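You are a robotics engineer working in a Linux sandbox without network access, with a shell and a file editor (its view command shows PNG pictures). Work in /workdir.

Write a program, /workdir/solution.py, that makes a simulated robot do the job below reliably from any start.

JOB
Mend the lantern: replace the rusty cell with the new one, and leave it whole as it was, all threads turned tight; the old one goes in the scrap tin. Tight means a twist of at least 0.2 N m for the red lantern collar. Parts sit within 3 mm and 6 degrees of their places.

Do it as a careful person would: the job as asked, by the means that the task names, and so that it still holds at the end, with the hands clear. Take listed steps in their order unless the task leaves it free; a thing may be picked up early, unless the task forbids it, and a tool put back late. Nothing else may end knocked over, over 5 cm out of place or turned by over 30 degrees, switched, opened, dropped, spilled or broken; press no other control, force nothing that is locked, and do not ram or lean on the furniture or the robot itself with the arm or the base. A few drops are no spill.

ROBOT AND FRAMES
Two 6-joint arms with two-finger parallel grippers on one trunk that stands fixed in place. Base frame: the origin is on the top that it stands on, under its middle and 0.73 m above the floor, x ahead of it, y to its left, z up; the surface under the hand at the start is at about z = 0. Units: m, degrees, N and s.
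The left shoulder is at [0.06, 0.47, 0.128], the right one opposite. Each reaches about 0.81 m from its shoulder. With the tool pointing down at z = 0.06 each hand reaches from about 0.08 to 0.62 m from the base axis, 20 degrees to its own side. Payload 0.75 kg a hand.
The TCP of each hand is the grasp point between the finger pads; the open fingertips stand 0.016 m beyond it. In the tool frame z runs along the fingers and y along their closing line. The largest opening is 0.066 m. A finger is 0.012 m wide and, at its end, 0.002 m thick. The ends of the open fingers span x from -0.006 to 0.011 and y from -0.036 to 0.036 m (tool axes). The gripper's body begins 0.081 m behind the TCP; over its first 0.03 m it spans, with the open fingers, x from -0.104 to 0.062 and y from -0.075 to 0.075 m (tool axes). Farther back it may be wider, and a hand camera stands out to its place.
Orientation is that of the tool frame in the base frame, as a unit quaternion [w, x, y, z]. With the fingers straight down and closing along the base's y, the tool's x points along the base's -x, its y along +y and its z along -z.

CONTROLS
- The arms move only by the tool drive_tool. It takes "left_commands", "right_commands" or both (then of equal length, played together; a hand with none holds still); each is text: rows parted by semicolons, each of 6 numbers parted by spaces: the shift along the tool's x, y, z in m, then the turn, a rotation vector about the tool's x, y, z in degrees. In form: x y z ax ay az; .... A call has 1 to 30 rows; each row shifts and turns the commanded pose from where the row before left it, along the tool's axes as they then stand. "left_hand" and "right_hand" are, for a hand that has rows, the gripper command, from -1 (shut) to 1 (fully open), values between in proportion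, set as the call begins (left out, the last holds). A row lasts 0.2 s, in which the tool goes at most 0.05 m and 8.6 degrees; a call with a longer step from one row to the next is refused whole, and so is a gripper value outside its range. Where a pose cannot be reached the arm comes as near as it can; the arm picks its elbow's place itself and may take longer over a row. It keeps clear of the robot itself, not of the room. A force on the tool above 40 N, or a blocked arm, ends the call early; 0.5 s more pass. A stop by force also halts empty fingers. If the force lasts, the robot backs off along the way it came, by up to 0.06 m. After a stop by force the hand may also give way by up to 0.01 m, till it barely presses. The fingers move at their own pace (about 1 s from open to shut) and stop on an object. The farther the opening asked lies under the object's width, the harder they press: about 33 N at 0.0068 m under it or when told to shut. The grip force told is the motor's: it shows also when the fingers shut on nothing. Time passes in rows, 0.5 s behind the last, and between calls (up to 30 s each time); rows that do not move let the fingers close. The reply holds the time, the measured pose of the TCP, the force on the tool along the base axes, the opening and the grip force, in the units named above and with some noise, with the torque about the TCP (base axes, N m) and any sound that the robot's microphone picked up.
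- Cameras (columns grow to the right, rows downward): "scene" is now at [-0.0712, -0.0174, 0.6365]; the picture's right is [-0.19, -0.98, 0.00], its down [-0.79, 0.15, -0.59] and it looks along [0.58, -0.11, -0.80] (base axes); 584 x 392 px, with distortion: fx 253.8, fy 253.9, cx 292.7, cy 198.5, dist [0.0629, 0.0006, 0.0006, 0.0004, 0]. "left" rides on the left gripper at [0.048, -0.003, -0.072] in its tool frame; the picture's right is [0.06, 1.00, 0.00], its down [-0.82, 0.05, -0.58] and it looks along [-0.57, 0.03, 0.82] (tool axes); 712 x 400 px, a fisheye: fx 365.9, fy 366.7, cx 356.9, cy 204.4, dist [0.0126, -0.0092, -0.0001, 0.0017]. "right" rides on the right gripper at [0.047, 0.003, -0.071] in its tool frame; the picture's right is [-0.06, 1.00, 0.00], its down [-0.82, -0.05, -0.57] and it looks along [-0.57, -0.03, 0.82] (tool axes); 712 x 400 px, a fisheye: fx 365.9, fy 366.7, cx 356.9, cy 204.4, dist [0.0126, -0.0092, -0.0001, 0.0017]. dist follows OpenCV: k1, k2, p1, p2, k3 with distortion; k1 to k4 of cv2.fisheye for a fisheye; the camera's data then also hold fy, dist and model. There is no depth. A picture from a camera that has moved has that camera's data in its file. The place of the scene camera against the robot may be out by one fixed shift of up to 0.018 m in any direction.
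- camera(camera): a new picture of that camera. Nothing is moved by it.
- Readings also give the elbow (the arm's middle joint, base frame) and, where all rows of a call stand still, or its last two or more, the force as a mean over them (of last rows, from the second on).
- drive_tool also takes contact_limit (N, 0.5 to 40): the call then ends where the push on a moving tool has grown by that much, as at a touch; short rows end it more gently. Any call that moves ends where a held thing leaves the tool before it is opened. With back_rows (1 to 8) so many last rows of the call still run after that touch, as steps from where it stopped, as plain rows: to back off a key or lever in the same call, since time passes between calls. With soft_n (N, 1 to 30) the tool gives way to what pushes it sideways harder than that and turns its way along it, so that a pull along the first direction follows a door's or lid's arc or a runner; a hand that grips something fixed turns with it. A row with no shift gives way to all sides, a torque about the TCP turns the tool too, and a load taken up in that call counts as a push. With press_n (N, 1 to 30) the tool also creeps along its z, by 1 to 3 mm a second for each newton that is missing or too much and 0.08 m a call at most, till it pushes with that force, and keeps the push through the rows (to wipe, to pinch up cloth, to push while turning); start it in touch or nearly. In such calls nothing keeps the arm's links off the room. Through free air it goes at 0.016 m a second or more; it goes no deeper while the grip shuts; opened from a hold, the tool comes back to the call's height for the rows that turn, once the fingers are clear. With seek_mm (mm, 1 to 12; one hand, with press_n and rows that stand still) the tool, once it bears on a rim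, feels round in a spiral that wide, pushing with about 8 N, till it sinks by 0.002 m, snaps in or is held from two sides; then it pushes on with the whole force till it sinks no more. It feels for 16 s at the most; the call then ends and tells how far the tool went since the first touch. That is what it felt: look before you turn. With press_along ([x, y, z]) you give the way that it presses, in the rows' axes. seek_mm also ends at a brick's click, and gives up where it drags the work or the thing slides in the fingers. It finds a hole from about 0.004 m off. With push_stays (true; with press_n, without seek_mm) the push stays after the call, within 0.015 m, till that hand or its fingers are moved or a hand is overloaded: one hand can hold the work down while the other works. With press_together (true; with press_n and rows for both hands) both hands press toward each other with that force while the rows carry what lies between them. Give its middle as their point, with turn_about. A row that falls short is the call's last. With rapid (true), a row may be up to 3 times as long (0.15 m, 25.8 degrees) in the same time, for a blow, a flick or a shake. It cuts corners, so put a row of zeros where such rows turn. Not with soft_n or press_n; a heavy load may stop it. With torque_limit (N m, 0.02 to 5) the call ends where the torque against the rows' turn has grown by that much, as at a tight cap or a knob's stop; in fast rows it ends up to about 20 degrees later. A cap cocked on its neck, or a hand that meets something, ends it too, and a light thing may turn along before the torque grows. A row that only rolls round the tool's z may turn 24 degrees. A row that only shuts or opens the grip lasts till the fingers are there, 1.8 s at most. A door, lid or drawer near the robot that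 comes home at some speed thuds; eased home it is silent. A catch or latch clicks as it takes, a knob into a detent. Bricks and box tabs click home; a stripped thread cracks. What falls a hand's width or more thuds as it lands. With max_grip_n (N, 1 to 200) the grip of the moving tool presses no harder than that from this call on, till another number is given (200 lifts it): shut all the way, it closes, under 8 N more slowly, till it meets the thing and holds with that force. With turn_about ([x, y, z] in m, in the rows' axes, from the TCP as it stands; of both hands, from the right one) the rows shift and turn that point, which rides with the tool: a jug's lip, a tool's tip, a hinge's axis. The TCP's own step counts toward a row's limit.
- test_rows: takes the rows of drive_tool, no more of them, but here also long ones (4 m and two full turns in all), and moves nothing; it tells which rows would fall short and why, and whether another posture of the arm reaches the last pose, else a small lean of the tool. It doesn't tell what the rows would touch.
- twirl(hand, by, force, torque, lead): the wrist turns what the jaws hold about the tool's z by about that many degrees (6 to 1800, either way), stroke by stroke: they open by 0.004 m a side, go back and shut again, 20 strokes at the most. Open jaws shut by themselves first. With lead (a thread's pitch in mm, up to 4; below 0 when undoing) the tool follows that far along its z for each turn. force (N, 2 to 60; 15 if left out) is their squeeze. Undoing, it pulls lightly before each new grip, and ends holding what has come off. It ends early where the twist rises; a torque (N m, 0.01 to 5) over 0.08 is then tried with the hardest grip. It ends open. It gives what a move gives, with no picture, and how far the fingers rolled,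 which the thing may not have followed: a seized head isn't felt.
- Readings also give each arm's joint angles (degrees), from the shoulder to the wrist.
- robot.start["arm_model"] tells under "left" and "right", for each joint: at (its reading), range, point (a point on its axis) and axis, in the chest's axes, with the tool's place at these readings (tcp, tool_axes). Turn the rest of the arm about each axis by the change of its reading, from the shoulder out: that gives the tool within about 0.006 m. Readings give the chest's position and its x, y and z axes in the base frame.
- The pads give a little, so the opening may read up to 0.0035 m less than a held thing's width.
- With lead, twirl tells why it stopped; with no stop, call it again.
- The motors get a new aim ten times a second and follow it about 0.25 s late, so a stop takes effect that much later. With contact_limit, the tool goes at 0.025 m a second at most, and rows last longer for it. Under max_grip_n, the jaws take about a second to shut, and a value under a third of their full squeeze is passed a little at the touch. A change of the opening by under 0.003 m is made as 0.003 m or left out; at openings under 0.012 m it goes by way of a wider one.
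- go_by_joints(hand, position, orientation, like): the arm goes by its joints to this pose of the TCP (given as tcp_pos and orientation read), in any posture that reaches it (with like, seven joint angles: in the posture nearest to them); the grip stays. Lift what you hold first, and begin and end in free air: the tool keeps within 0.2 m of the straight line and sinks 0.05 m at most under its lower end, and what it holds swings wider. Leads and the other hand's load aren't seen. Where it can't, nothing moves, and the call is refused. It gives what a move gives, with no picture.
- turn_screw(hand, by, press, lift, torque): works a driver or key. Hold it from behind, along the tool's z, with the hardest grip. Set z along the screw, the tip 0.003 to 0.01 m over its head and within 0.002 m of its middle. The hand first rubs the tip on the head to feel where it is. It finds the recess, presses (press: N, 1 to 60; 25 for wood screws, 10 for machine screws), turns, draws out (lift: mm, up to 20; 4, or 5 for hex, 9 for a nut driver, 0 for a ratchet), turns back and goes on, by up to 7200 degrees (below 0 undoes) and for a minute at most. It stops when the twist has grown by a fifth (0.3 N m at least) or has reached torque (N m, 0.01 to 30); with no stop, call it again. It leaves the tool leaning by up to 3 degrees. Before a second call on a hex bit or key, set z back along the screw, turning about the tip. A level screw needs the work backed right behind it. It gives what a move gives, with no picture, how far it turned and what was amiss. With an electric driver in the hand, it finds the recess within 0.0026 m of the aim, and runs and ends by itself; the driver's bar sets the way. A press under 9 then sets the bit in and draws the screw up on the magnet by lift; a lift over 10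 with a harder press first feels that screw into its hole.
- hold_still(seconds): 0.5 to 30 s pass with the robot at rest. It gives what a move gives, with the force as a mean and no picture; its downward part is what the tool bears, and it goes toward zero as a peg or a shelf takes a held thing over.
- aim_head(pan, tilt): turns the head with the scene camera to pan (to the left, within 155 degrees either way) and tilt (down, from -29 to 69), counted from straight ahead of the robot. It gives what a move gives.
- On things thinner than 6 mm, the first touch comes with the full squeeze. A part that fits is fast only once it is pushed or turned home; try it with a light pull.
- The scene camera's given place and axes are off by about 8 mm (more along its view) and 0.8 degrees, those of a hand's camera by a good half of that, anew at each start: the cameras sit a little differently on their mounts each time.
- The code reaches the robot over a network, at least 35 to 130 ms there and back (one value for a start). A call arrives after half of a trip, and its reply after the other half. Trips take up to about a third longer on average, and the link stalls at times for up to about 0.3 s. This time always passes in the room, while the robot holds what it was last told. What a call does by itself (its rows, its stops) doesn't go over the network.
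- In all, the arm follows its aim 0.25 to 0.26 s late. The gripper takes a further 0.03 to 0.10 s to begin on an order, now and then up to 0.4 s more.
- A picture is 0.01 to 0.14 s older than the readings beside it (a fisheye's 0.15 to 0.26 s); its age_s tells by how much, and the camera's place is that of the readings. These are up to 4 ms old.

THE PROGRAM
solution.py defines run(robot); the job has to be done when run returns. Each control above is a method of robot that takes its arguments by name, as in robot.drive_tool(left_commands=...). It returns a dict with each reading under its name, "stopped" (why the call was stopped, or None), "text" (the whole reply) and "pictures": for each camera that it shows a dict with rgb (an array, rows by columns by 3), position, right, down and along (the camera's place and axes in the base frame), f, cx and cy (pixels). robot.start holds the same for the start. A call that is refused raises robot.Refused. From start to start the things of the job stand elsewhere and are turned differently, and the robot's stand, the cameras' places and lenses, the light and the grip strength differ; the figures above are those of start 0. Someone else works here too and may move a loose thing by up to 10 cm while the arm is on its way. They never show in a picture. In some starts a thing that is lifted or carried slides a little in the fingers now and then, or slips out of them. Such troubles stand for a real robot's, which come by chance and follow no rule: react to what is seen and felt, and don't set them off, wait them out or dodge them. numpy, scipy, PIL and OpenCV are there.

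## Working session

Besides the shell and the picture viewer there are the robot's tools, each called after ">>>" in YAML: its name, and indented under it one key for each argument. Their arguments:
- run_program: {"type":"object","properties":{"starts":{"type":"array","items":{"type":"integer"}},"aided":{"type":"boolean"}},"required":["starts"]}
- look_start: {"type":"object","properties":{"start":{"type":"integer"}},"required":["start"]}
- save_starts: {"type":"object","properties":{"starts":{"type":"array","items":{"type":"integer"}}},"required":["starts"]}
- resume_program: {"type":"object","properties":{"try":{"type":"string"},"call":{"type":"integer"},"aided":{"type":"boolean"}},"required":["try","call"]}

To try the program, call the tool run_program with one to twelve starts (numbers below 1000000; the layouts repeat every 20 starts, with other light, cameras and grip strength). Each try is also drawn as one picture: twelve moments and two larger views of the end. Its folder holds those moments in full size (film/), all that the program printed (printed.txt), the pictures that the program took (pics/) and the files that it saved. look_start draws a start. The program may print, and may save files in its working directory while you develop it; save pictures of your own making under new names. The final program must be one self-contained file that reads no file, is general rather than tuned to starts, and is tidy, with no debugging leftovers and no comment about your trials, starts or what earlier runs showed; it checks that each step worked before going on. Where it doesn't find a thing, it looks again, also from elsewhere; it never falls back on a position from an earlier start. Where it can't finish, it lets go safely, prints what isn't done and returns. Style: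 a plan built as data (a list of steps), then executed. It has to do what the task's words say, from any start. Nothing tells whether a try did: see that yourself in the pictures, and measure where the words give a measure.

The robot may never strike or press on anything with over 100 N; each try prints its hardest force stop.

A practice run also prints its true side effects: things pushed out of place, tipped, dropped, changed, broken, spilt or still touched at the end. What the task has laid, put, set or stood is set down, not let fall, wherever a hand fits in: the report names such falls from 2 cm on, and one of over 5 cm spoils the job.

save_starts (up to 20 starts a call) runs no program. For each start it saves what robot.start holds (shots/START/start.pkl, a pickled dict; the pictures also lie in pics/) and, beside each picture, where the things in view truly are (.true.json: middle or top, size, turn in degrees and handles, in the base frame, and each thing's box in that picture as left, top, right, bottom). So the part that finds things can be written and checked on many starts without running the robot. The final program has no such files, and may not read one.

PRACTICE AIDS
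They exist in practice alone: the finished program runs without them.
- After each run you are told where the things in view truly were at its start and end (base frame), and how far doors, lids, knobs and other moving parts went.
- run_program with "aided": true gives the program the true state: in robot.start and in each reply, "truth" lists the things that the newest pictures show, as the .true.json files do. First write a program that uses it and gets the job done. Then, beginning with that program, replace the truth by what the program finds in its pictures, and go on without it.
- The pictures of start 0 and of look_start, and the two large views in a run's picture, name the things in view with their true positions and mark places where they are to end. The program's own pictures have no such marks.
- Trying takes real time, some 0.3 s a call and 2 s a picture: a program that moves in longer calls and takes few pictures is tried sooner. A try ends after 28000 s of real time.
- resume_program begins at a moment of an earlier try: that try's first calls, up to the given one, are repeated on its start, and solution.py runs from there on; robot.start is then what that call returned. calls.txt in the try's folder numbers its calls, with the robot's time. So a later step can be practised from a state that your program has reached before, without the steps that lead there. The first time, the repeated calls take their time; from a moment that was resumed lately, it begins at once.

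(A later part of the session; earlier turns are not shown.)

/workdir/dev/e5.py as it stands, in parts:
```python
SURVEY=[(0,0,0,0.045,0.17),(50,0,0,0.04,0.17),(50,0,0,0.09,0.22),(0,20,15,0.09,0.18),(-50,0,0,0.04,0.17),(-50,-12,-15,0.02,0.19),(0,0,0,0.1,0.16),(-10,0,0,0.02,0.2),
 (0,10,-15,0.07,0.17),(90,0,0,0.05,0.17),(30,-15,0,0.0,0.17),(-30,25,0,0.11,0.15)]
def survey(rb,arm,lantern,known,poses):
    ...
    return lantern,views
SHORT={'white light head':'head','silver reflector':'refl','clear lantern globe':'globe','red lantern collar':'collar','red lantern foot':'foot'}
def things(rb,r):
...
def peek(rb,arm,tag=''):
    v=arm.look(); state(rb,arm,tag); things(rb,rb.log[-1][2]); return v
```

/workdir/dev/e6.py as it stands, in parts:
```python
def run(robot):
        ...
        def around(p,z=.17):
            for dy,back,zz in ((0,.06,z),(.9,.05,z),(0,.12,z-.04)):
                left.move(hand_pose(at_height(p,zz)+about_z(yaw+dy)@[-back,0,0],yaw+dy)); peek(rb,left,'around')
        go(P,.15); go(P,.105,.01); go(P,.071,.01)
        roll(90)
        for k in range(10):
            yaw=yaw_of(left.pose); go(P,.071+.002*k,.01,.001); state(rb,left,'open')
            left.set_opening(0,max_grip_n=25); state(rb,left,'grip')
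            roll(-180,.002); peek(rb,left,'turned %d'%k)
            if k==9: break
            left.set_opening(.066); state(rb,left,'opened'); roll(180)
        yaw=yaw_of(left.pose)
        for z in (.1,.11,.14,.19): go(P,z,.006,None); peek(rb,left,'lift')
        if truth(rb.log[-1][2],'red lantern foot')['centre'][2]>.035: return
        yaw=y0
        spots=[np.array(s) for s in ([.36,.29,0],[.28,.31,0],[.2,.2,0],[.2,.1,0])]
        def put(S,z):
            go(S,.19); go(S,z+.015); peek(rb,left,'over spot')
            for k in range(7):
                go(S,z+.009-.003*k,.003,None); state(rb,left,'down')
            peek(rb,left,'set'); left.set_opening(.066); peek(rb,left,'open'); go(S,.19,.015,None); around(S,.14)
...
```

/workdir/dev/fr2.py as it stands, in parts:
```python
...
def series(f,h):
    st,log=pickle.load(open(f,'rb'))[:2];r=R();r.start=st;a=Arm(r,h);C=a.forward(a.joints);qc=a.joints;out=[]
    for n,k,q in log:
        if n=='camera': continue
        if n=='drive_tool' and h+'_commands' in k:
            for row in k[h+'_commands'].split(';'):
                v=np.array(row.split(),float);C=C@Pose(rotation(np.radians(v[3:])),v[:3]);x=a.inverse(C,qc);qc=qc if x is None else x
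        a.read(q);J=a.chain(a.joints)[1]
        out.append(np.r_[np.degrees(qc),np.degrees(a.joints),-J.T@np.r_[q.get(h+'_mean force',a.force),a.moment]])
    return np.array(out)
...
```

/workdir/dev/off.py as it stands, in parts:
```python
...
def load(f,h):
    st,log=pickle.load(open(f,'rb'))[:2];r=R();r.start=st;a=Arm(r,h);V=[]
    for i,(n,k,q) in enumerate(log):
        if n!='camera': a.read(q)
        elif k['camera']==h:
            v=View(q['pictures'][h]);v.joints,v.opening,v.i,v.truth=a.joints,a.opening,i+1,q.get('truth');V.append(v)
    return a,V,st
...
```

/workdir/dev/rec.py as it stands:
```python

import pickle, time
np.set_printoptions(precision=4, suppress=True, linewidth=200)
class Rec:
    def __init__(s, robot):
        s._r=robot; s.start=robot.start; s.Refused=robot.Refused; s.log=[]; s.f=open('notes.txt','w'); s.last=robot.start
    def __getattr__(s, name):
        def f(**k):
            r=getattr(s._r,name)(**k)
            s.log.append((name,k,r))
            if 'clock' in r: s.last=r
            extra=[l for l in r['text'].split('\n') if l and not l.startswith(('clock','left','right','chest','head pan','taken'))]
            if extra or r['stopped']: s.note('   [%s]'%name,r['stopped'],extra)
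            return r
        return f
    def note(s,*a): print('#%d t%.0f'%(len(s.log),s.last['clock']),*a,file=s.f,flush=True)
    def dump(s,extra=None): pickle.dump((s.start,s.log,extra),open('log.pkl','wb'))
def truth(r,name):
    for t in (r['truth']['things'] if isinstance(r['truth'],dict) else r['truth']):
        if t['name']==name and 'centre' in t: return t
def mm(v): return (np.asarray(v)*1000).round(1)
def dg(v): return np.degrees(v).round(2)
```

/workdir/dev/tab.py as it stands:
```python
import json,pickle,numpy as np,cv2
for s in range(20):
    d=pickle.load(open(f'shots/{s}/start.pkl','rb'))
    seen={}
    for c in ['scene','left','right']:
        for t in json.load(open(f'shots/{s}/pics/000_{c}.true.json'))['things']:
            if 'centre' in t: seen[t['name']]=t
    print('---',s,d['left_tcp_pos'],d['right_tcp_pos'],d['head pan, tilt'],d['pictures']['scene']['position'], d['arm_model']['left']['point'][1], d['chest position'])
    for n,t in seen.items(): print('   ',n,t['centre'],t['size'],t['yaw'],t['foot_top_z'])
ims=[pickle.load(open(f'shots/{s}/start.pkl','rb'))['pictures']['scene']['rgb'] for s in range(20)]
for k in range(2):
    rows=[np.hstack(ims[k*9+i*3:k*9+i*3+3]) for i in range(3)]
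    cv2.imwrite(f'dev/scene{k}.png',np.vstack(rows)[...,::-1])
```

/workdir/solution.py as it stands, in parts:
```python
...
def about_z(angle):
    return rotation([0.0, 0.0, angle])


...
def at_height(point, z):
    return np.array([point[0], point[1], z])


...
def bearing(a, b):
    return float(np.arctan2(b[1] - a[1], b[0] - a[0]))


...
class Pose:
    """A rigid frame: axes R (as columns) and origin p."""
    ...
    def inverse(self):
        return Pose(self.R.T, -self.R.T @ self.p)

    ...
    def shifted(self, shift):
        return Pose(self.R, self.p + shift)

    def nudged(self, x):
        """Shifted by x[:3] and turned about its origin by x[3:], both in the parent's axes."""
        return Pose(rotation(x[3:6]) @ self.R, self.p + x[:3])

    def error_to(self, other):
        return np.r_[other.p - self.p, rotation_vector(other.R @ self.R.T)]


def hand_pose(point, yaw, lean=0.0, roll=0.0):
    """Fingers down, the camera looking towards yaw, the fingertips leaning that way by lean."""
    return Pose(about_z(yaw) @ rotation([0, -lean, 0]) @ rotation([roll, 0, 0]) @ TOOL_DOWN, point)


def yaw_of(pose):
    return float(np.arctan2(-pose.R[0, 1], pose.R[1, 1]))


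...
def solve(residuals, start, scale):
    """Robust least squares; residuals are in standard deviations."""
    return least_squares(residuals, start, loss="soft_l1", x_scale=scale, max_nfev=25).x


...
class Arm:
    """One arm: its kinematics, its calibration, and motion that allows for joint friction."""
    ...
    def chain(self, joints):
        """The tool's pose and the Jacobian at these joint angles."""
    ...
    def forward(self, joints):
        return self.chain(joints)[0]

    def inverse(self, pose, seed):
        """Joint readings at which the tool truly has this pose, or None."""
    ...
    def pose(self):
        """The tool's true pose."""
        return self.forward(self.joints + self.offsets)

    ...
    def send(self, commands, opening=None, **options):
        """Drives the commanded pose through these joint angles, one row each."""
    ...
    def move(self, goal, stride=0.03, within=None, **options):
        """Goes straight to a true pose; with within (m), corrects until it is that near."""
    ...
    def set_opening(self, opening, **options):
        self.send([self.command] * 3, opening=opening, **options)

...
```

```bash
cd /workdir; cat > dev/e8.py <<'E'
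def nudge(a,shift,turn=(0,0,0),rest=3,**k):
    C=a.forward(a.command+a.offsets).nudged(np.r_[shift,turn]);q=a.inverse(C,a.command)
    a.wig=-getattr(a,'wig',1);q[5]+=a.wig*np.radians(1.0)
    a.send([q]*(1+rest),**k);a.fz=a.reply[a.side+'_mean force'][2] if a.side+'_mean force' in a.reply else a.force[2]
def lower(rb,a,goal,step=.002,extra=4.,steer=.7,log=None):
    base=[];out=[];ok=False
    for i in range(60):
        e=a.pose.error_to(goal)
        if e[2]>-.0005: ok=True;break
        free=a.command-a.joints if not base or a.fz<np.median(base)+1 else free
        nudge(a,[steer*e[0],steer*e[1],max(-step,e[2]-.0005)],[.3*e[3],.3*e[4],0])
        e=a.pose.error_to(goal);out.append('%.1f(%.1f,%.1f)F%.1f'%(a.pose.p[2]*1000,e[0]*1000,e[1]*1000,a.fz))
        if len(base)>=2 and a.fz>np.median(base)+extra: break
        if len(base)<4: base.append(a.fz)
    rb.note('lower',log,ok,' '.join(out))
    if not ok: a.send([a.joints+free]*3)
    a.slack=np.array([0,1,1,0,-1,0])*a.band*0
    return ok
def centre(rb,a,goal):
    out=[]
    for i in range(10):
        e=a.pose.error_to(goal);out.append('(%.1f,%.1f)'%(e[0]*1000,e[1]*1000))
        if np.hypot(e[0],e[1])<.0004: break
        nudge(a,[.8*e[0],.8*e[1],0])
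    rb.note('centre',' '.join(out))
def run(robot):
    rb=Rec(robot); rng=np.random.default_rng(0)
    try:
        left,right=Arm(rb,'left'),Arm(rb,'right')
        L=np.array(truth(robot.start,'red lantern collar')['centre']); L[2]=0
        right.move(hand_pose([0.22,-0.3,0.22],0.5))
        lantern,views=survey(rb,left,Pose(np.eye(3),L),True,SURVEY)
        yaw=bearing(left.shoulder,L); P=lantern.p; y0=yaw
        H=lambda p,z:hand_pose(at_height(p,z),yaw)
        def go(p,z,stride=.02,within=.0015): left.move(H(p,z),stride=stride,within=within)
        def roll(a,dz=0,per=20,**k):
            n=int(np.ceil(abs(a)/per));C=left.forward(left.command+left.offsets);q=left.command;qs=[]
            for i in range(1,n+1):
                q=left.inverse(Pose(C.R@about_z(np.radians(a)*i/n),C.p+[0,0,dz*i/n]),q);qs.append(q)
            return left.send(qs,**k)
        def around(p,z=.17):
            for dy,back,zz in ((0,.06,z),(.9,.05,z),(-.9,.03,z-.02)):
                left.move(hand_pose(at_height(p,zz)+about_z(yaw+dy)@[-back,0,0],yaw+dy)); peek(rb,left,'around')
        def grip(p,z,n):
            go(p,.17); go(p,z+.012,.01,None); lower(rb,left,H(p,z),.003,log='grip'); centre(rb,left,H(p,z)); left.set_opening(0,max_grip_n=n); peek(rb,left,'grip'); return left.pose.p.copy()
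        def tolerance(G,rise,name):
            for off in ([0,0],[.0015,0],[0,-.0025],[-.0035,0]):
                Q=G+np.r_[off,0]; go(G,G[2]+rise+.005,.006,None); go(Q,G[2]+rise+.02,.01); lower(rb,left,H(Q,G[2]+rise+.002),.003,log='hover'); centre(rb,left,H(Q,0))
                lower(rb,left,H(Q,G[2]+rise-.012),.002,6,steer=0,log=(name,off,'rim at %.1f'%(1000*(G[2]+rise)))); peek(rb,left,'tried')
            go(G,G[2]+rise+.005,.006,None); go(G,.19)
        def put(S,z):
            go(S,.19); go(S,z+.02); peek(rb,left,'over spot')
            lower(rb,left,H(S,z-.01),.003,log='put expected %.1f'%(z*1000)); peek(rb,left,'set'); left.set_opening(.066); peek(rb,left,'open'); g=left.pose.p.copy();go(S,.19,.015,None); around(S,.14); return g
        def insert(G,rise,name):
            go(G,.19); go(G,G[2]+rise+.02,.01); lower(rb,left,H(G,G[2]+rise+.002),.003,log='hover'); centre(rb,left,H(G,0)); peek(rb,left,'hover')
            lower(rb,left,H(G,G[2]-.005),.003,6,steer=0.2,log=(name,'seat at %.1f'%(1000*G[2]))); peek(rb,left,'in')
        go(P,.15); go(P,.105,.01); go(P,.068,.01)
        roll(90)
        for k in range(7):
            yaw=yaw_of(left.pose); go(P,.068+.002*k,.01,.001)
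            left.set_opening(0,max_grip_n=25)
            roll(-180,.002); peek(rb,left,'turned %d'%k)
            left.set_opening(.066); roll(180 if k<6 else 90)
        yaw=y0; go(P,.082,.01,.001); left.set_opening(0,max_grip_n=25); peek(rb,left,'grip'); G1=left.pose.p.copy()
        spots=[np.array(s) for s in ([.36,.29,0],[.28,.31,0],[.2,.2,0],[.2,.1,0])]
        tolerance(G1,.124-.051,'collar'); g1=put(spots[0],G1[2]-.051); around(P)
        G2=grip(P,.108,25); tolerance(G2,.098-.059,'globe'); g2=put(spots[1],G2[2]-.059); around(P)
        G3=grip(P,.078,25); tolerance(G3,.076-.056,'head'); g3=put(spots[2],G3[2]-.056); around(P)
        G4=grip(P,.075,25); tolerance(G4,.056-.008,'cell'); g4=put(spots[3],G4[2]-.008); around(P)
        for g,G,rise,name in ((g4,G4,.048,'cell'),(g3,G3,.02,'head'),(g2,G2,.039,'globe'),(g1,G1,.073,'collar')):
            grip(g,g[2],25); go(g,.19,.015,None); peek(rb,left,'held'); insert(G,rise,name); left.set_opening(.066)
            if name!='collar': go(G,.17,.01,None); peek(rb,left,'left')
        roll(-90)
        for k in range(9):
            yaw=yaw_of(left.pose); go(P,max(.068,.081-.002*k),.01,.001)
            left.set_opening(0,max_grip_n=30); nudge(left,[0,0,-.005]); out=[]
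            for j in range(6):
                roll(30,-.0003,10); out.append('%.2f/%.1f/%.1f'%(left.moment[2],left.force[2],left.pose.p[2]*1000))
                if abs(left.moment[2])>.3: break
            rb.note(*out); peek(rb,left,'turned %d'%k)
            left.set_opening(.066)
            if j<5: break
            roll(-180)
        yaw=yaw_of(left.pose); go(P,.17,.01,None); peek(rb,left,'end')
    finally: rb.dump()
E
cat src/[123]*.py dev/rec.py dev/e5.py dev/e8.py > solution.py
```

```text
(no output)
```

>>> run_program:
  starts: [0]
  aided: true

```text
start 0: the program crashed; ended at 764 s after 593 calls; force stops 0; side effects: lantern cell old is still touched; picture: runs/013_start0/film.png
truly, at the start (base frame, m): cell middle [0.319, 0.05, 0.035], turned 66.0 degrees; white light head middle [0.33, 0.16, 0.085], turned -90.0 degrees; silver reflector middle [0.33, 0.16, 0.09], turned -90.0 degrees; clear lantern globe middle [0.33, 0.16, 0.092], turned -90.0 degrees; red lantern collar middle [0.33, 0.16, 0.059], turned -90.0 degrees; scrap tin top [0.349, -0.082, 0.004], turned -166.0 degrees; scrap tin middle [0.349, -0.082, 0.02], turned -166.0 degrees; red lantern foot middle [0.329, 0.16, 0.028], turned -90.0 degrees; leaflet middle [0.554, 0.165, 0.133], turned -88.0 degrees; porcelain fuse cover middle [0.38, -0.36, 0.016], turned -86.0 degrees; red cartridge fuse middle [0.275, -0.368, 0.011], turned -86.0 degrees
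truly, at the end (base frame, m): cell middle [0.319, 0.05, 0.035], turned 66.0 degrees; white light head middle [0.207, 0.197, 0.029], turned -91.0 degrees; silver reflector middle [0.206, 0.198, 0.034], turned -87.0 degrees; clear lantern globe middle [0.286, 0.309, 0.033], turned -89.0 degrees; red lantern collar middle [0.365, 0.289, 0.021], turned 86.0 degrees; rusty cell middle [0.331, 0.16, 0.043], turned -90.0 degrees; scrap tin top [0.349, -0.082, 0.004], turned -166.0 degrees; red lantern foot middle [0.33, 0.16, 0.028], turned -90.0 degrees; leaflet middle [0.554, 0.165, 0.133], turned -88.0 degrees; red cartridge fuse middle [0.275, -0.368, 0.011], turned -86.0 degrees; scrap tin middle [0.349, -0.082, 0.02], turned -166.0 degrees; blue cartridge fuse middle [0.275, -0.434, 0.011], turned -87.0 degrees; porcelain fuse cover middle [0.38, -0.36, 0.016], turned -86.0 degrees; porcelain fuse cover middle [0.38, -0.43, 0.016], turned -88.0 degrees; yellow cartridge fuse middle [0.275, -0.5, 0.011], turned -95.0 degrees; porcelain fuse cover middle [0.38, -0.5, 0.016], turned -93.0 degrees
Traceback (most recent call last):
  File "solution.py", line 662, in run
    G4=grip(P,.075,25); tolerance(G4,.056-.008,'cell'); g4=put(spots[3],G4[2]-.008); around(P)
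                        ~~~~~~~~~^^^^^^^^^^^^^^^^^^^^^
  File "solution.py", line 641, in tolerance
    Q=G+np.r_[off,0]; go(G,G[2]+rise+.005,.006,None); go(Q,G[2]+rise+.02,.01); lower(rb,left,H(Q,G[2]+rise+.002),.003,log='hover'); centre(rb,left,H(Q,0))
                      ~~^^^^^^^^^^^^^^^^^^^^^^^^^^^^
  File "solution.py", line 628, in go
    def go(p,z,stride=.02,within=.0015): left.move(H(p,z),stride=stride,within=within)
                                         ~~~~~~~~~^^^^^^^^^^^^^^^^^^^^^^^^^^^^^^^^^^^^
  File "solution.py", line 336, in move
    raise Trouble(f"the {self.side} arm was stopped: {reply['stopped']}")
<run_path>.Trouble: the left arm was stopped: stopped in row 3 (left hand): the held thing left the tool; the commanded pose is now the measured one
```

```bash
cd /workdir; cat runs/013_start0/notes.txt | cut -c1-420 | sed -n '13,400p' | grep -v " around \|lower hover\|lower grip" | sed 's/ tilt.*sq/ sq/' | head -150
```

```text
#35 t44 view 0 [ 0.6  1.2 -1.5] [0.03 0.1  0.23]
#37 t45 calib 27 0.39546827506517773 [ 0.29 -0.02  0.15 -0.98  1.25  3.47] [ 48.   -4.5 -78.8] [325.6 160.7   0. ] [0. 0. 0.] 1.0097126960754395
#48 t61 turned 0 [325.  160.4  71.3] sq 21.8 F [ 0.3  0.  -5.6] M [ 0.   -0.06 -0.06]
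#48 t61            cell 319 50 35 y66 t0 | head 330 159 85 y-89 t1 | refl 330 159 90 y-89 t1 | globe 330 159 92 y-89 t1 | collar 330 160 62 y89 t1 | foot 329 160 28 y-89 t1
#55 t70 turned 1 [324.7 161.   71. ] sq 22.5 F [-0.3  1.6  2.2] M [-0.07 -0.08  0.  ]
#55 t70            head 330 160 85 y-89 t0 | refl 330 160 90 y-89 t0 | globe 330 160 92 y-89 t0 | collar 330 160 63 y-91 t0 | foot 329 160 28 y-89 t0
#62 t80 turned 2 [324.9 160.5  74.8] sq 22.9 F [-3.4  2.5  1.1] M [-0.17 -0.13 -0.07]
#62 t80            head 330 159 85 y-89 t0 | refl 330 159 90 y-89 t0 | globe 330 159 92 y-89 t0 | collar 330 160 65 y88 t0 | foot 330 160 28 y-89 t0
#71 t91 turned 3 [325.2 161.   75.5] sq 22.9 F [ 1.  -0.4 -6.2] M [-0.11 -0.09 -0.01]
#71 t91            collar 330 160 67 y-92 t0 | foot 329 160 28 y-89 t0
#78 t100 turned 4 [325.2 159.7  77.5] sq 22.9 F [-3.6  3.9 -1.2] M [-0.28 -0.29 -0.06]
#78 t100            head 331 159 85 y-90 t0 | refl 331 159 90 y-90 t0 | globe 331 159 92 y-90 t0 | collar 331 159 69 y87 t0 | foot 330 159 28 y-90 t0
#85 t110 turned 5 [323.6 161.4  78.6] sq 22.5 F [ 3.3 -4.6 -5.6] M [-0.37 -0.19 -0.04]
#85 t110            head 329 160 85 y-90 t0 | refl 329 160 90 y-90 t0 | globe 329 160 92 y-90 t0 | collar 329 161 71 y-94 t0 | foot 328 161 28 y-90 t0
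#94 t120 turned 6 [324.8 160.1  81.9] sq 22.5 F [-1.2  0.8 -0.8] M [ 0.   -0.02 -0.03]
#94 t120            head 330 159 85 y-90 t0 | refl 330 159 90 y-90 t0 | globe 330 159 92 y-90 t0 | collar 330 160 73 y86 t1 | foot 329 160 28 y-90 t0
#101 t128 grip [325.9 160.4  81.8] sq 22.3 F [-0.6 -0.8 -0.3] M [0.08 0.09 0.04]
#101 t128            collar 331 160 72 y85 t0 | foot 330 160 28 y-90 t0
#116 t150 centre (-0.4,-0.7) (-0.5,-0.4) (0.2,0.0)
#123 t159 lower ('collar', [0, 0], 'rim at 154.8') True 155.3(0.6,1.1)F1.6 151.5(0.7,1.4)F1.7 150.5(0.7,1.3)F1.9 147.6(1.7,1.5)F1.5 146.9(1.1,2.1)F1.8 145.5(0.7,1.3)F1.7 143.0(0.8,1.3)F2.0
#125 t160 tried [325.1 159.1 142.8] sq 22.6 F [ 1.2 -0.5  1.4] M [ 0.13  0.08 -0.03]
#125 t160            head 330 160 85 y-90 t0 | refl 330 160 90 y-90 t0 | globe 330 160 92 y-90 t0 | collar 330 159 133 y85 t0
#141 t181 centre (0.3,-0.3) (0.3,-0.2) (0.4,-0.2) (0.5,-0.2) (0.5,-0.2) (0.3,-0.2)
#148 t190 lower ('collar', [0.0015, 0], 'rim at 154.8') True 153.0(1.0,1.2)F0.7 151.4(-0.2,1.7)F1.4 149.8(-0.6,1.0)F1.4 148.2(-0.3,1.0)F1.8 145.0(0.2,1.6)F1.1 144.1(-0.1,1.9)F1.5 142.5(0.0,2.0)F1.7
#150 t192 tried [327.3 158.5 142.2] sq 22.6 F [ 0.5 -0.4  0.8] M [0.1  0.05 0.  ]
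#150 t192            collar 332 158 132 y85 t0
#165 t212 centre (0.9,0.2) (0.8,0.2) (0.2,-0.0)
#172 t221 lower ('collar', [0, -0.0025], 'rim at 154.8') True 154.5(-0.2,0.3)F1.8 152.1(-0.8,-0.4)F2.1 149.4(-0.1,0.2)F1.5 146.4(-0.8,-0.3)F1.5 144.6(-0.9,0.0)F1.3 143.8(-1.2,0.3)F1.7 142.8(-1.5,0.6)F2.1
#174 t222 tried [327.3 157.4 142.5] sq 22.7 F [0.3 0.4 1.6] M [ 0.13  0.09 -0.01]
#174 t222            globe 331 160 92 y-90 t0 | collar 332 157 133 y86 t0
#195 t250 centre (0.5,0.4) (0.4,0.2) (0.4,0.2) (-0.9,-0.8) (-0.7,-0.7) (-0.7,-0.7) (-0.7,-0.7) (0.8,-0.1) (1.0,-0.1) (0.5,-0.3)
#202 t259 lower ('collar', [-0.0035, 0], 'rim at 154.8') True 151.4(-0.2,0.3)F-1.1 150.4(-1.5,2.0)F1.4 150.0(-1.5,2.0)F1.6 147.5(-1.1,2.3)F1.4 145.4(-1.7,2.0)F1.6 143.5(-1.6,1.9)F1.8 141.9(-1.2,2.4)F0.7
#204 t260 tried [323.5 158.1 141.7] sq 22.0 F [ 0.4 -0.3  1.5] M [ 0.08  0.09 -0.01]
#204 t260            globe 330 160 91 y-90 t0 | collar 328 158 132 y85 t0
#212 t270 over spot [359.7 290.6  48.7] sq 22.5 F [ 3.2 -2.4 -1. ] M [0.04 0.08 0.  ]
#212 t270            globe 330 160 92 y-90 t0 | collar 364 290 38 y86 t0
#221 t282 lower put expected 30.8 False 48.2(-0.3,-0.1)F-0.6 46.0(-0.2,-0.1)F0.0 45.6(-0.0,0.3)F1.3 42.6(-0.2,0.4)F1.6 41.0(-0.3,0.1)F1.7 37.6(0.5,-0.4)F1.6 35.2(-0.2,0.3)F1.9 31.4(-0.2,0.1)F1.5 31.0(-0.3,0.2)F8.9
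#224 t284 set [360.3 289.9  31.1] sq 22.4 F [ 1.  -2.   8.6] M [0.29 0.03 0.02]
#224 t284            collar 365 289 21 y86 t0
#227 t287 open [360.1 290.6  30.3] sq 0.0 F [-0.2 -0.9  1.3] M [0.03 0.05 0.01]
#260 t334 centre (0.9,0.6) (2.0,-0.9) (1.2,-1.0) (-0.3,-0.3) (-0.8,-0.7) (-0.7,-0.3) (-0.5,-0.4) (0.3,0.9) (0.1,0.3)
#263 t337 grip [325.7 159.9 104.5] sq 21.5 F [ 1.1 -0.7  3.4] M [ 0.16  0.16 -0.03]
#263 t337            head 331 160 85 y-90 t0 | refl 331 159 90 y-90 t0 | globe 331 159 91 y-90 t0
#277 t357 centre (0.4,-0.4) (0.5,-0.5) (0.4,-0.2) (0.2,-0.3)
#285 t367 lower ('globe', [0, 0], 'rim at 143.5') True 142.4(0.2,-0.3)F0.4 140.7(-1.0,1.5)F1.8 138.9(-0.2,1.8)F1.2 138.0(-0.5,2.0)F2.0 136.2(-1.0,1.2)F1.7 134.3(-1.5,2.0)F2.2 132.1(-1.3,1.9)F2.0 130.5(-1.0,1.5)F1.6
#287 t368 tried [326.7 158.5 130.2] sq 21.9 F [ 0.2 -1.9  0.3] M [ 0.09  0.04 -0.02]
#287 t368            head 331 159 85 y-90 t0 | refl 331 158 90 y-90 t0 | globe 332 158 117 y-90 t1
#304 t391 centre (0.5,-0.3) (-0.0,-0.9) (-0.1,-0.7) (-0.3,-0.5) (-0.1,-0.5) (-0.2,-0.4)
#311 t401 lower ('globe', [0.0015, 0], 'rim at 143.5') True 142.3(-1.1,1.8)F1.6 142.0(-1.1,1.9)F2.1 139.6(-0.9,1.5)F1.8 136.9(-0.4,2.1)F1.3 135.4(-0.4,2.1)F1.9 132.8(0.1,2.7)F1.3 131.2(-0.0,2.8)F1.9
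#313 t402 tried [327.1 157.3 130.8] sq 21.6 F [1.7 0.1 2.4] M [ 0.09  0.06 -0.01]
#313 t402            head 332 159 85 y-90 t0 | refl 332 158 90 y-89 t0 | globe 332 157 118 y-89 t0
#336 t433 centre (-1.3,0.2) (-1.3,0.1) (0.1,-0.8) (0.9,-0.5) (1.2,-0.2) (1.6,0.3) (1.1,0.1) (0.5,0.9) (-1.0,0.8) (-0.5,0.2)
#343 t442 lower ('globe', [0, -0.0025], 'rim at 143.5') True 138.9(-1.3,-0.1)F1.3 136.0(-1.0,-0.0)F1.1 135.7(-0.4,0.8)F1.2 134.0(-0.6,0.3)F1.4 132.9(-0.3,-0.1)F1.8 132.1(-0.6,0.0)F1.1 131.4(-1.0,0.1)F1.7
#345 t444 tried [326.7 157.4 131.3] sq 21.7 F [-0.6 -0.8  1.4] M [ 0.1   0.03 -0.01]
#345 t444            head 330 159 85 y-90 t0 | refl 330 158 90 y-89 t0 | globe 331 157 118 y-90 t2
#369 t476 centre (-0.3,0.3) (-0.8,-0.2) (-0.5,-0.8) (-0.4,-0.8) (0.4,0.1) (0.4,0.1) (0.4,0.1) (0.4,0.2) (0.4,0.2) (0.4,0.2)
#376 t485 lower ('globe', [-0.0035, 0], 'rim at 143.5') True 142.5(0.4,0.2)F1.5 141.7(-0.3,0.7)F1.7 138.8(-0.5,0.4)F1.8 137.7(-0.5,0.2)F2.2 135.3(-1.2,-0.2)F1.8 132.8(-1.1,-0.5)F1.5 130.6(-1.0,0.6)F1.2
#378 t486 tried [323.1 159.4 130.4] sq 21.7 F [-0.4 -0.4  0.3] M [-0.06 -0.08  0.01]
#378 t486            head 329 160 85 y-89 t0 | refl 328 160 90 y-87 t0 | globe 328 159 117 y-90 t2
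#388 t498 over spot [279.1 310.9  65.8] sq 21.2 F [-2.   1.7 -1.6] M [-0.06 -0.1  -0.03]
#388 t498            head 330 160 85 y-90 t0 | refl 329 161 90 y-86 t0 | globe 284 311 52 y-89 t2
#396 t509 lower put expected 45.5 False 63.0(-0.5,-0.4)F0.2 61.7(-2.5,0.5)F1.2 59.6(-2.4,0.9)F2.0 55.8(-1.2,0.3)F1.8 51.9(-0.3,0.1)F1.4 49.6(1.0,0.6)F1.8 47.0(0.3,-0.4)F1.6 45.7(-0.9,0.2)F8.0
#399 t511 set [281.  309.7  45.7] sq 22.0 F [-0.7  1.4  5.5] M [-0.09 -0.04  0.  ]
#399 t511            globe 286 309 33 y-89 t0
#402 t514 open [281.1 310.1  45.4] sq 0.0 F [1.4 0.8 1.8] M [ 0.06  0.15 -0.02]
#429 t553 centre (0.2,0.0)
#432 t556 grip [325.2 161.   76.1] sq 22.6 F [ 1.1 -2.   6.2] M [0.23 0.08 0.04]
#432 t556            head 330 161 85 y-90 t0
#445 t574 centre (0.3,-0.1)
#452 t584 lower ('head', [0, 0], 'rim at 96.1') True 96.5(0.6,-0.3)F1.5 92.8(0.9,-0.5)F0.6 91.7(0.4,0.0)F1.3 90.8(0.0,0.6)F1.6 89.0(-0.1,0.5)F1.4 85.5(0.4,-0.1)F0.3 84.5(0.3,0.1)F1.4
#454 t585 tried [324.8 160.8  84.2] sq 22.7 F [ 0.4 -1.8  1.4] M [ 0.12  0.05 -0.04]
#454 t585            head 330 160 93 y-91 t0 | refl 329 161 98 y-87 t0
#476 t613 centre (0.9,-1.6) (0.2,-0.6) (-0.3,-1.0) (0.4,0.2) (0.0,0.9) (-0.4,0.7) (0.1,1.1) (-0.3,0.6) (0.1,0.8) (-0.4,0.4)
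#481 t620 lower ('head', [0.0015, 0], 'rim at 96.1') True 92.3(0.1,-0.1)F1.5 89.0(0.6,-0.5)F0.6 88.8(0.3,-0.6)F0.6 87.0(0.3,-1.1)F0.7 84.5(0.4,-0.6)F0.7
#483 t621 tried [326.1 161.7  84.3] sq 22.7 F [ 1.5 -2.5  0.1] M [-0.02 -0.07  0.01]
#483 t621            head 331 161 93 y-92 t0 | refl 330 162 98 y-88 t0
#496 t639 centre (0.2,-0.3)
#502 t647 lower ('head', [0, -0.0025], 'rim at 96.1') True 95.8(-0.1,-0.5)F1.7 94.1(0.1,-0.3)F1.4 92.5(-0.3,-0.5)F2.0 89.2(-0.2,-0.9)F0.8 88.1(-0.2,-0.6)F1.5 84.4(-0.2,-0.8)F1.2
#504 t648 tried [325.5 159.2  84.2] sq 22.6 F [ 0.  -0.2  0.5] M [0.05 0.03 0.  ]
#504 t648            head 330 159 93 y-90 t0 | refl 330 159 98 y-86 t0
#522 t672 centre (-0.3,-0.4) (-0.1,-0.7) (0.7,0.1) (1.0,-0.1) (0.9,-0.1) (1.0,-0.1) (0.3,-0.2) (-0.1,0.1)
#529 t681 lower ('head', [-0.0035, 0], 'rim at 96.1') True 94.8(-1.1,1.2)F1.1 94.3(-1.6,1.7)F1.5 92.9(-2.6,2.2)F2.6 90.6(-2.3,1.6)F2.1 88.1(-2.8,1.0)F1.1 86.4(-3.1,1.8)F1.2 83.6(-2.8,1.5)F1.5
#531 t682 tried [324.4 159.6  83.5] sq 22.7 F [ 1.  -0.9  1.5] M [ 0.13  0.07 -0.03]
#531 t682            head 329 159 92 y-91 t0 | refl 329 160 97 y-87 t0
#539 t692 over spot [199.6 200.6  39.1] sq 22.5 F [ 2.4 -3.8 -2.2] M [0.12 0.09 0.01]
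#539 t692            head 204 200 48 y-90 t0 | refl 204 200 53 y-86 t0 | rusty cell 330 160 43 y-90 t0
#548 t705 lower put expected 20.1 False 39.0(0.4,0.2)F0.0 38.2(0.1,1.7)F1.3 35.9(0.3,1.1)F1.6 32.9(0.6,-0.1)F1.9 29.4(1.0,-1.8)F1.4 24.9(1.4,-3.0)F0.3 21.5(-0.3,-1.7)F0.8 20.0(-0.5,-0.5)F4.8 19.2(-1.5,1.0)F13.5
#551 t707 set [201.9 197.8  19.4] sq 22.5 F [-1.3  1.8  2.1] M [ 0.17 -0.02 -0.02]
#551 t707            head 207 197 29 y-91 t0 | refl 206 198 34 y-87 t0
#554 t710 open [202.3 197.5  18.8] sq 0.0 F [-0.9  2.8  1.1] M [-0.07 -0.01  0.02]
#589 t760 centre (-0.0,-0.8) (0.0,-0.8) (0.0,-0.8) (0.3,-0.7) (0.3,-0.8) (0.5,-0.5) (0.9,1.0) (0.4,0.7) (0.3,0.0)
#592 t763 grip [326.3 160.1  71. ] sq 23.1 F [-0.5  0.   0.6] M [ 0.11  0.04 -0.07]
#592 t763            rusty cell 331 160 43 y-90 t0
#593 t764    [drive_tool] stopped in row 3 (left hand): the held thing left the tool; the commanded pose is now the measured one ['stopped in row 3 (left hand): the held thing left the tool; the commanded pose is now the measured one']
```

```bash
cd /workdir; tail -5 runs/013_start0/notes.txt | cut -c1-300; python - <<'E'
import pickle
log=pickle.load(open('runs/013_start0/log.pkl','rb'))[1]
print([r.get('left_gripper_width') for n,k,r in log[-5:]])
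E
cat > dev/e7.py <<'E'
def run(robot):
    rb=Rec(robot); rng=np.random.default_rng(0)
    try:
        a,right=Arm(rb,'left'),Arm(rb,'right')
        L=np.array(truth(robot.start,'red lantern collar')['centre']); L[2]=0
        right.move(hand_pose([0.22,-0.3,0.22],0.5))
        res={}
        for P,z in ((L,.15),([.3,.33],.05),([.17,.25],.05)):
          yaw=bearing(a.shoulder,P); a.move(hand_pose(at_height(P,.2),yaw))
          for rep in range(2):
            for cfg in (('cart',.5,0,.002),('cart',.5,1,.002),('cart',.35,0,.003),('wrist',.5,0,.002),('wrist',.8,0,.002),('wrist',.6,0,.003)):
                mode,gain,wig,step=cfg
                Q=at_height(P,z)+np.r_[rng.normal(0,.004,2),0];G=hand_pose(Q,yaw)
                a.move(G.shifted([*rng.normal(0,.01,2),.06]));a.move(G.shifted([0,0,.045]),within=.002);a.move(G.shifted([0,0,10*step]),stride=.005);E=[]
                for i in range(10):
                    e=a.pose.error_to(G);C=a.forward(a.command+a.offsets)
                    if mode=='cart': q=a.inverse(C.nudged(np.r_[gain*e[:2],-step,.2*e[3:5],0]),a.command)
                    else:
                        q=a.inverse(C.nudged(np.r_[0,0,-step,.15*e[3:5],0]),a.command);J=a.chain(a.joints)[1]
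                        q[3:5]+=gain*np.linalg.solve(J[:2,3:5],e[:2])
                    q[5]+=wig*(-1)**i*.017;a.send([q]*4);e=a.pose.error_to(G);E.append(np.r_[(about_z(-yaw)@e[:3])[:2]*1000,np.degrees(np.linalg.norm(e[3:5]))])
                E=np.array(E);res.setdefault(cfg,[]).append(E);rb.note(P,cfg,'\n',E.T.round(1))
        for cfg,E in res.items(): print(cfg,np.sqrt((np.array(E)[:,4:]**2).mean((0,1))).round(2),np.abs(np.array(E)[:,4:]).max((0,1)).round(1))
    finally: rb.dump()
E
cat src/[123]*.py dev/rec.py dev/e5.py dev/e7.py > solution.py
```

```text
#581 t749 lower grip True 84.9(0.9,0.4)F2.2 81.7(0.2,1.2)F2.1 78.8(0.9,-0.1)F2.1 75.6(-0.2,-0.3)F2.1 72.5(-0.0,-0.8)F1.4
#589 t760 centre (-0.0,-0.8) (0.0,-0.8) (0.0,-0.8) (0.3,-0.7) (0.3,-0.8) (0.5,-0.5) (0.9,1.0) (0.4,0.7) (0.3,0.0)
#592 t763 grip [326.3 160.1  71. ] tilt [-0.33  0.34] yaw -47.9 w 0.0488 sq 23.1 F [-0.5  0.   0.6] M [ 0.11  0.04 -0.07]
#592 t763            rusty cell 331 160 43 y-90 t0
#593 t764    [drive_tool] stopped in row 3 (left hand): the held thing left the tool; the commanded pose is now the measured one ['stopped in row 3 (left hand): the held thing left the tool; the commanded pose is now the measured one']
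[0.066, 0.0488, 0.0488, None, 0.0316]
```

>>> run_program:
  starts: [6,8]
  aided: true

```text
start 6: the program ran to its end; ended at 684 s after 483 calls; force stops 0; side effects: none; picture: runs/014_start6/film.png
truly, at the start (base frame, m): cell middle [0.366, -0.09, 0.035], turned 52.0 degrees; white light head middle [0.28, 0.11, 0.085], turned -90.0 degrees; silver reflector middle [0.28, 0.11, 0.09], turned -90.0 degrees; clear lantern globe middle [0.28, 0.11, 0.092], turned -90.0 degrees; red lantern collar middle [0.28, 0.11, 0.059], turned -90.0 degrees; scrap tin top [0.162, -0.064, 0.004], turned 26.0 degrees; leaflet middle [0.547, 0.201, 0.133], turned -94.0 degrees; red lantern foot middle [0.279, 0.11, 0.028], turned -90.0 degrees; scrap tin middle [0.162, -0.064, 0.02], turned 26.0 degrees; brown switch dome middle [0.44, -0.385, 0.013], turned -90.0 degrees; porcelain fuse cover middle [0.33, -0.41, 0.016], turned -86.0 degrees; red cartridge fuse middle [0.225, -0.418, 0.011], turned -86.0 degrees
truly, at the end (base frame, m): cell middle [0.366, -0.09, 0.035], turned 52.0 degrees; white light head middle [0.28, 0.11, 0.085], turned -90.0 degrees; silver reflector middle [0.28, 0.11, 0.09], turned -90.0 degrees; clear lantern globe middle [0.28, 0.11, 0.092], turned -90.0 degrees; red lantern collar middle [0.28, 0.11, 0.059], turned -90.0 degrees; scrap tin top [0.162, -0.064, 0.004], turned 26.0 degrees; red lantern foot middle [0.279, 0.11, 0.028], turned -90.0 degrees; red cartridge fuse middle [0.225, -0.418, 0.011], turned -86.0 degrees; porcelain fuse cover middle [0.33, -0.41, 0.016], turned -86.0 degrees; blue cartridge fuse middle [0.225, -0.484, 0.011], turned -87.0 degrees; porcelain fuse cover middle [0.33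, -0.48, 0.016], turned -88.0 degrees; brown switch dome middle [0.44, -0.385, 0.013], turned -90.0 degrees; scrap tin middle [0.162, -0.064, 0.02], turned 26.0 degrees; yellow cartridge fuse middle [0.225, -0.55, 0.011], turned -95.0 degrees; porcelain fuse cover middle [0.33, -0.55, 0.016], turned -93.0 degrees; porcelain tumbler switch middle [0.44, -0.47, 0.02], turned -90.0 degrees
('cart', 0.5, 0, 0.002) [0.46 0.27 0.24] [1.1 0.8 0.5]
('cart', 0.5, 1, 0.002) [0.53 0.58 0.2 ] [1.1 1.6 0.4]
('cart', 0.35, 0, 0.003) [0.44 0.43 0.17] [1.  1.1 0.4]
('wrist', 0.5, 0, 0.002) [0.35 0.35 0.31] [0.8 0.8 0.6]
('wrist', 0.8, 0, 0.002) [0.42 0.4  0.36] [1.1 1.3 0.7]
('wrist', 0.6, 0, 0.003) [0.45 0.5  0.35] [1.5 1.1 0.6]

start 8: the program crashed; ended at 5 s after 2 calls; force stops 0; side effects: none; picture: runs/014_start8/film.png
truly, at the start (base frame, m): cell middle [0.246, -0.037, 0.035], turned 122.0 degrees; white light head middle [0.33, 0.01, 0.085], turned -90.0 degrees; silver reflector middle [0.33, 0.01, 0.09], turned -90.0 degrees; clear lantern globe middle [0.33, 0.01, 0.092], turned -90.0 degrees; red lantern collar middle [0.33, 0.01, 0.059], turned -90.0 degrees; scrap tin top [0.292, -0.229, 0.004], turned -176.0 degrees; red lantern foot middle [0.329, 0.01, 0.028], turned -90.0 degrees; scrap tin middle [0.292, -0.229, 0.02], turned -176.0 degrees; leaflet middle [0.59, -0.006, 0.133], turned -70.0 degrees
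truly, at the end (base frame, m): cell middle [0.246, -0.037, 0.035], turned 122.0 degrees; white light head middle [0.33, 0.01, 0.085], turned -90.0 degrees; silver reflector middle [0.33, 0.01, 0.09], turned -90.0 degrees; clear lantern globe middle [0.33, 0.01, 0.092], turned -90.0 degrees; red lantern collar middle [0.33, 0.01, 0.059], turned -90.0 degrees; scrap tin top [0.292, -0.229, 0.004], turned -176.0 degrees; red lantern foot middle [0.329, 0.01, 0.028], turned -90.0 degrees; scrap tin middle [0.292, -0.229, 0.02], turned -176.0 degrees; leaflet middle [0.59, -0.006, 0.133], turned -70.0 degrees; red cartridge fuse middle [0.275, -0.518, 0.011], turned -86.0 degrees; porcelain fuse cover middle [0.38, -0.51, 0.016], turned -86.0 degrees; blue cartridge fuse middle [0.275, -0.584, 0.011], turned -87.0 degrees; porcelain fuse cover middle [0.38, -0.58, 0.016], turned -88.0 degrees; brown switch dome middle [0.49, -0.485, 0.013], turned -90.0 degrees; yellow cartridge fuse middle [0.275, -0.65, 0.011], turned -95.0 degrees; porcelain fuse cover middle [0.38, -0.65, 0.016], turned -93.0 degrees
Traceback (most recent call last):
  File "solution.py", line 607, in run
    a.move(G.shifted([*rng.normal(0,.01,2),.06]));a.move(G.shifted([0,0,.045]),within=.002);a.move(G.shifted([0,0,10*step]),stride=.005);E=[]
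    ~~~~~~^^^^^^^^^^^^^^^^^^^^^^^^^^^^^^^^^^^^^^^
  File "solution.py", line 334, in move
    reply = self.follow(self.path(goal, stride), **options)
                        ~~~~~~~~~^^^^^^^^^^^^^^
  File "solution.py", line 305, in path
    raise Trouble(f"the {self.side} arm cannot reach {goal.p.round(3)}")
<run_path>.Trouble: the left arm cannot reach [0.337 0.011 0.21 ]
```

```bash
cd /workdir; python dev/tab.py | grep -v "fuse\|switch\|reflector\|head\|globe\|collar\|test\|board" | cut -c1-110 | awk '/^---/{printf "\n%s:",$2;next} /foot|cell|tin|leaflet/{printf " %s",$0}' | sed 's/  */ /g; s/red lantern foot/L/; s/\[0.092[^]]*\]//; s/\[0.032[^]]*\]//; s/\[0.11,[^]]*\]//' | cut -c1-260; python - <<'E'
import cv2,numpy as np
P='runs/008_start0/pics/'
a=[cv2.resize(cv2.imread(P+f)[::-1,::-1][y:y+300,x:x+260],None,fx=2.4,fy=2.4,interpolation=cv2.INTER_CUBIC) for f,x,y in(('165_left.png',220,100),('222_left.png',220,90),('282_left.png',220,50))]
cv2.imwrite('dev/m2.png',np.clip(255*(np.hstack(a)/255.)**.7,0,255).astype(np.uint8))
E
```

```text
0: cell [0.319, 0.05, 0.035]  66.0 [0.0, 0.07] scrap tin [0.349, -0.082, 0.02]  -166.0 [0.0, 0.04] L [0.329, 0.16, 0.028]  -90.0 [0.0, 0.056] leaflet [0.554, 0.165, 0.133] [0.42, 0.193, 0.265] -88.0 [0.0, 0.265]
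1: cell [0.332, -0.04, 0.035]  100.0 [0.0, 0.07] scrap tin [0.265, -0.185, 0.02]  -78.0 [0.0, 0.04] L [0.329, 0.11, 0.028]  -90.0 [0.0, 0.056] leaflet [0.59, 0.196, 0.133] [0.42, 0.193, 0.265] -74.0 [0.0, 0.265]
2: cell [0.247, 0.079, 0.035]  69.0 [0.0, 0.07] scrap tin [0.302, -0.131, 0.02]  -88.0 [0.0, 0.04] L [0.279, 0.16, 0.028]  -90.0 [0.0, 0.056] leaflet [0.581, 0.147, 0.133] [0.42, 0.193, 0.265] -99.0 [0.0, 0.265]
3: cell [0.201, -0.004, 0.035]  87.0 [0.0, 0.07] scrap tin [0.348, -0.005, 0.02]  -96.0 [0.0, 0.04] leaflet [0.562, 0.239, 0.133] [0.42, 0.193, 0.265] -79.0 [0.0, 0.265] L [0.329, 0.16, 0.028]  -90.0 [0.0, 0.056]
4: cell [0.233, -0.017, 0.035]  73.0 [0.0, 0.07] scrap tin [0.381, -0.082, 0.02]  -75.0 [0.0, 0.04] leaflet [0.605, 0.216, 0.133] [0.42, 0.193, 0.265] -100.0 [0.0, 0.265] L [0.329, 0.11, 0.028]  -90.0 [0.0, 0.056]
5: cell [0.387, 0.027, 0.035]  -180.0 [0.0, 0.07] L [0.329, 0.16, 0.028]  -90.0 [0.0, 0.056]
6: cell [0.366, -0.09, 0.035]  52.0 [0.0, 0.07] leaflet [0.547, 0.201, 0.133] [0.42, 0.193, 0.265] -94.0 [0.0, 0.265] L [0.279, 0.11, 0.028]  -90.0 [0.0, 0.056] scrap tin [0.162, -0.064, 0.02]  26.0 [0.0, 0.04]
7: cell [0.356, -0.037, 0.035]  -126.0 [0.0, 0.07] L [0.279, 0.06, 0.028]  -90.0 [0.0, 0.056] scrap tin [0.264, -0.196, 0.02]  -122.0 [0.0, 0.04] leaflet [0.588, 0.105, 0.133] [0.42, 0.193, 0.265] -95.0 [0.0, 0.265]
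8: cell [0.246, -0.037, 0.035]  122.0 [0.0, 0.07] L [0.329, 0.01, 0.028]  -90.0 [0.0, 0.056] scrap tin [0.292, -0.229, 0.02]  -176.0 [0.0, 0.04] leaflet [0.59, -0.006, 0.133] [0.42, 0.193, 0.265] -70.0 [0.0, 0.265]
9: cell [0.367, 0.014, 0.035]  -47.0 [0.0, 0.07] scrap tin [0.265, -0.137, 0.02]  -82.0 [0.0, 0.04] L [0.329, 0.16, 0.028]  -90.0 [0.0, 0.056] leaflet [0.564, 0.222, 0.133] [0.42, 0.193, 0.265] -84.0 [0.0, 0.265]
10: cell [0.324, 0.018, 0.035]  131.0 [0.0, 0.07] L [0.279, 0.16, 0.028]  -90.0 [0.0, 0.056]
11: cell [0.209, -0.103, 0.035]  -154.0 [0.0, 0.07] L [0.329, 0.06, 0.028]  -90.0 [0.0, 0.056] scrap tin [0.316, -0.158, 0.02]  120.0 [0.0, 0.04] leaflet [0.573, 0.103, 0.133] [0.42, 0.193, 0.265] -90.0 [0.0, 0.265]
12: cell [0.236, -0.071, 0.035]  162.0 [0.0, 0.07] scrap tin [0.362, -0.115, 0.02]  -90.0 [0.0, 0.04] L [0.329, 0.06, 0.028]  -90.0 [0.0, 0.056] leaflet [0.547, -0.022, 0.133] [0.42, 0.193, 0.265] -91.0 [0.0, 0.265]
13: cell [0.392, -0.039, 0.035]  -100.0 [0.0, 0.07] scrap tin [0.275, -0.177, 0.02]  -119.0 [0.0, 0.04] L [0.329, 0.11, 0.028]  -90.0 [0.0, 0.056] leaflet [0.606, 0.059, 0.133] [0.42, 0.193, 0.265] -72.0 [0.0, 0.265]
14: cell [0.326, 0.192, 0.035]  -70.0 [0.0, 0.07] scrap tin [0.329, -0.083, 0.02]  -109.0 [0.0, 0.04] L [0.329, 0.11, 0.028]  -90.0 [0.0, 0.056] leaflet [0.665, 0.14, 0.133] [0.42, 0.193, 0.265] -91.0 [0.0, 0.265]
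15: cell [0.196, -0.024, 0.035]  -151.0 [0.0, 0.07] scrap tin [0.427, -0.037, 0.02]  -35.0 [0.0, 0.04] L [0.329, 0.16, 0.028]  -90.0 [0.0, 0.056] leaflet [0.642, 0.235, 0.133] [0.42, 0.193, 0.265] -87.0 [0.0, 0.265]
16: cell [0.297, -0.149, 0.035]  158.0 [0.0, 0.07] L [0.329, 0.01, 0.028]  -90.0 [0.0, 0.056] scrap tin [0.408, -0.215, 0.02]  -105.0 [0.0, 0.04] leaflet [0.586, 0.118, 0.133] [0.42, 0.193, 0.265] -79.0 [0.0, 0.265]
17: cell [0.179, -0.092, 0.035]  55.0 [0.0, 0.07] scrap tin [0.292, -0.155, 0.02]  -76.0 [0.0, 0.04] leaflet [0.538, 0.016, 0.133] [0.42, 0.193, 0.265] -102.0 [0.0, 0.265] L [0.279, 0.11, 0.028]  -90.0 [0.0, 0.056]
18: cell [0.153, 0.052, 0.035]  136.0 [0.0, 0.07] L [0.329, 0.06, 0.028]  -90.0 [0.0, 0.056] scrap tin [0.426, -0.133, 0.02]  70.0 [0.0, 0.04] leaflet [0.64, 0.0, 0.133] [0.42, 0.193, 0.265] -89.0 [0.0, 0.265]
19: cell [0.226, -0.023, 0.035]  54.0 [0.0, 0.07] leaflet [0.551, 0.192, 0.133] [0.42, 0.193, 0.265] -93.0 [0.0, 0.265]
```

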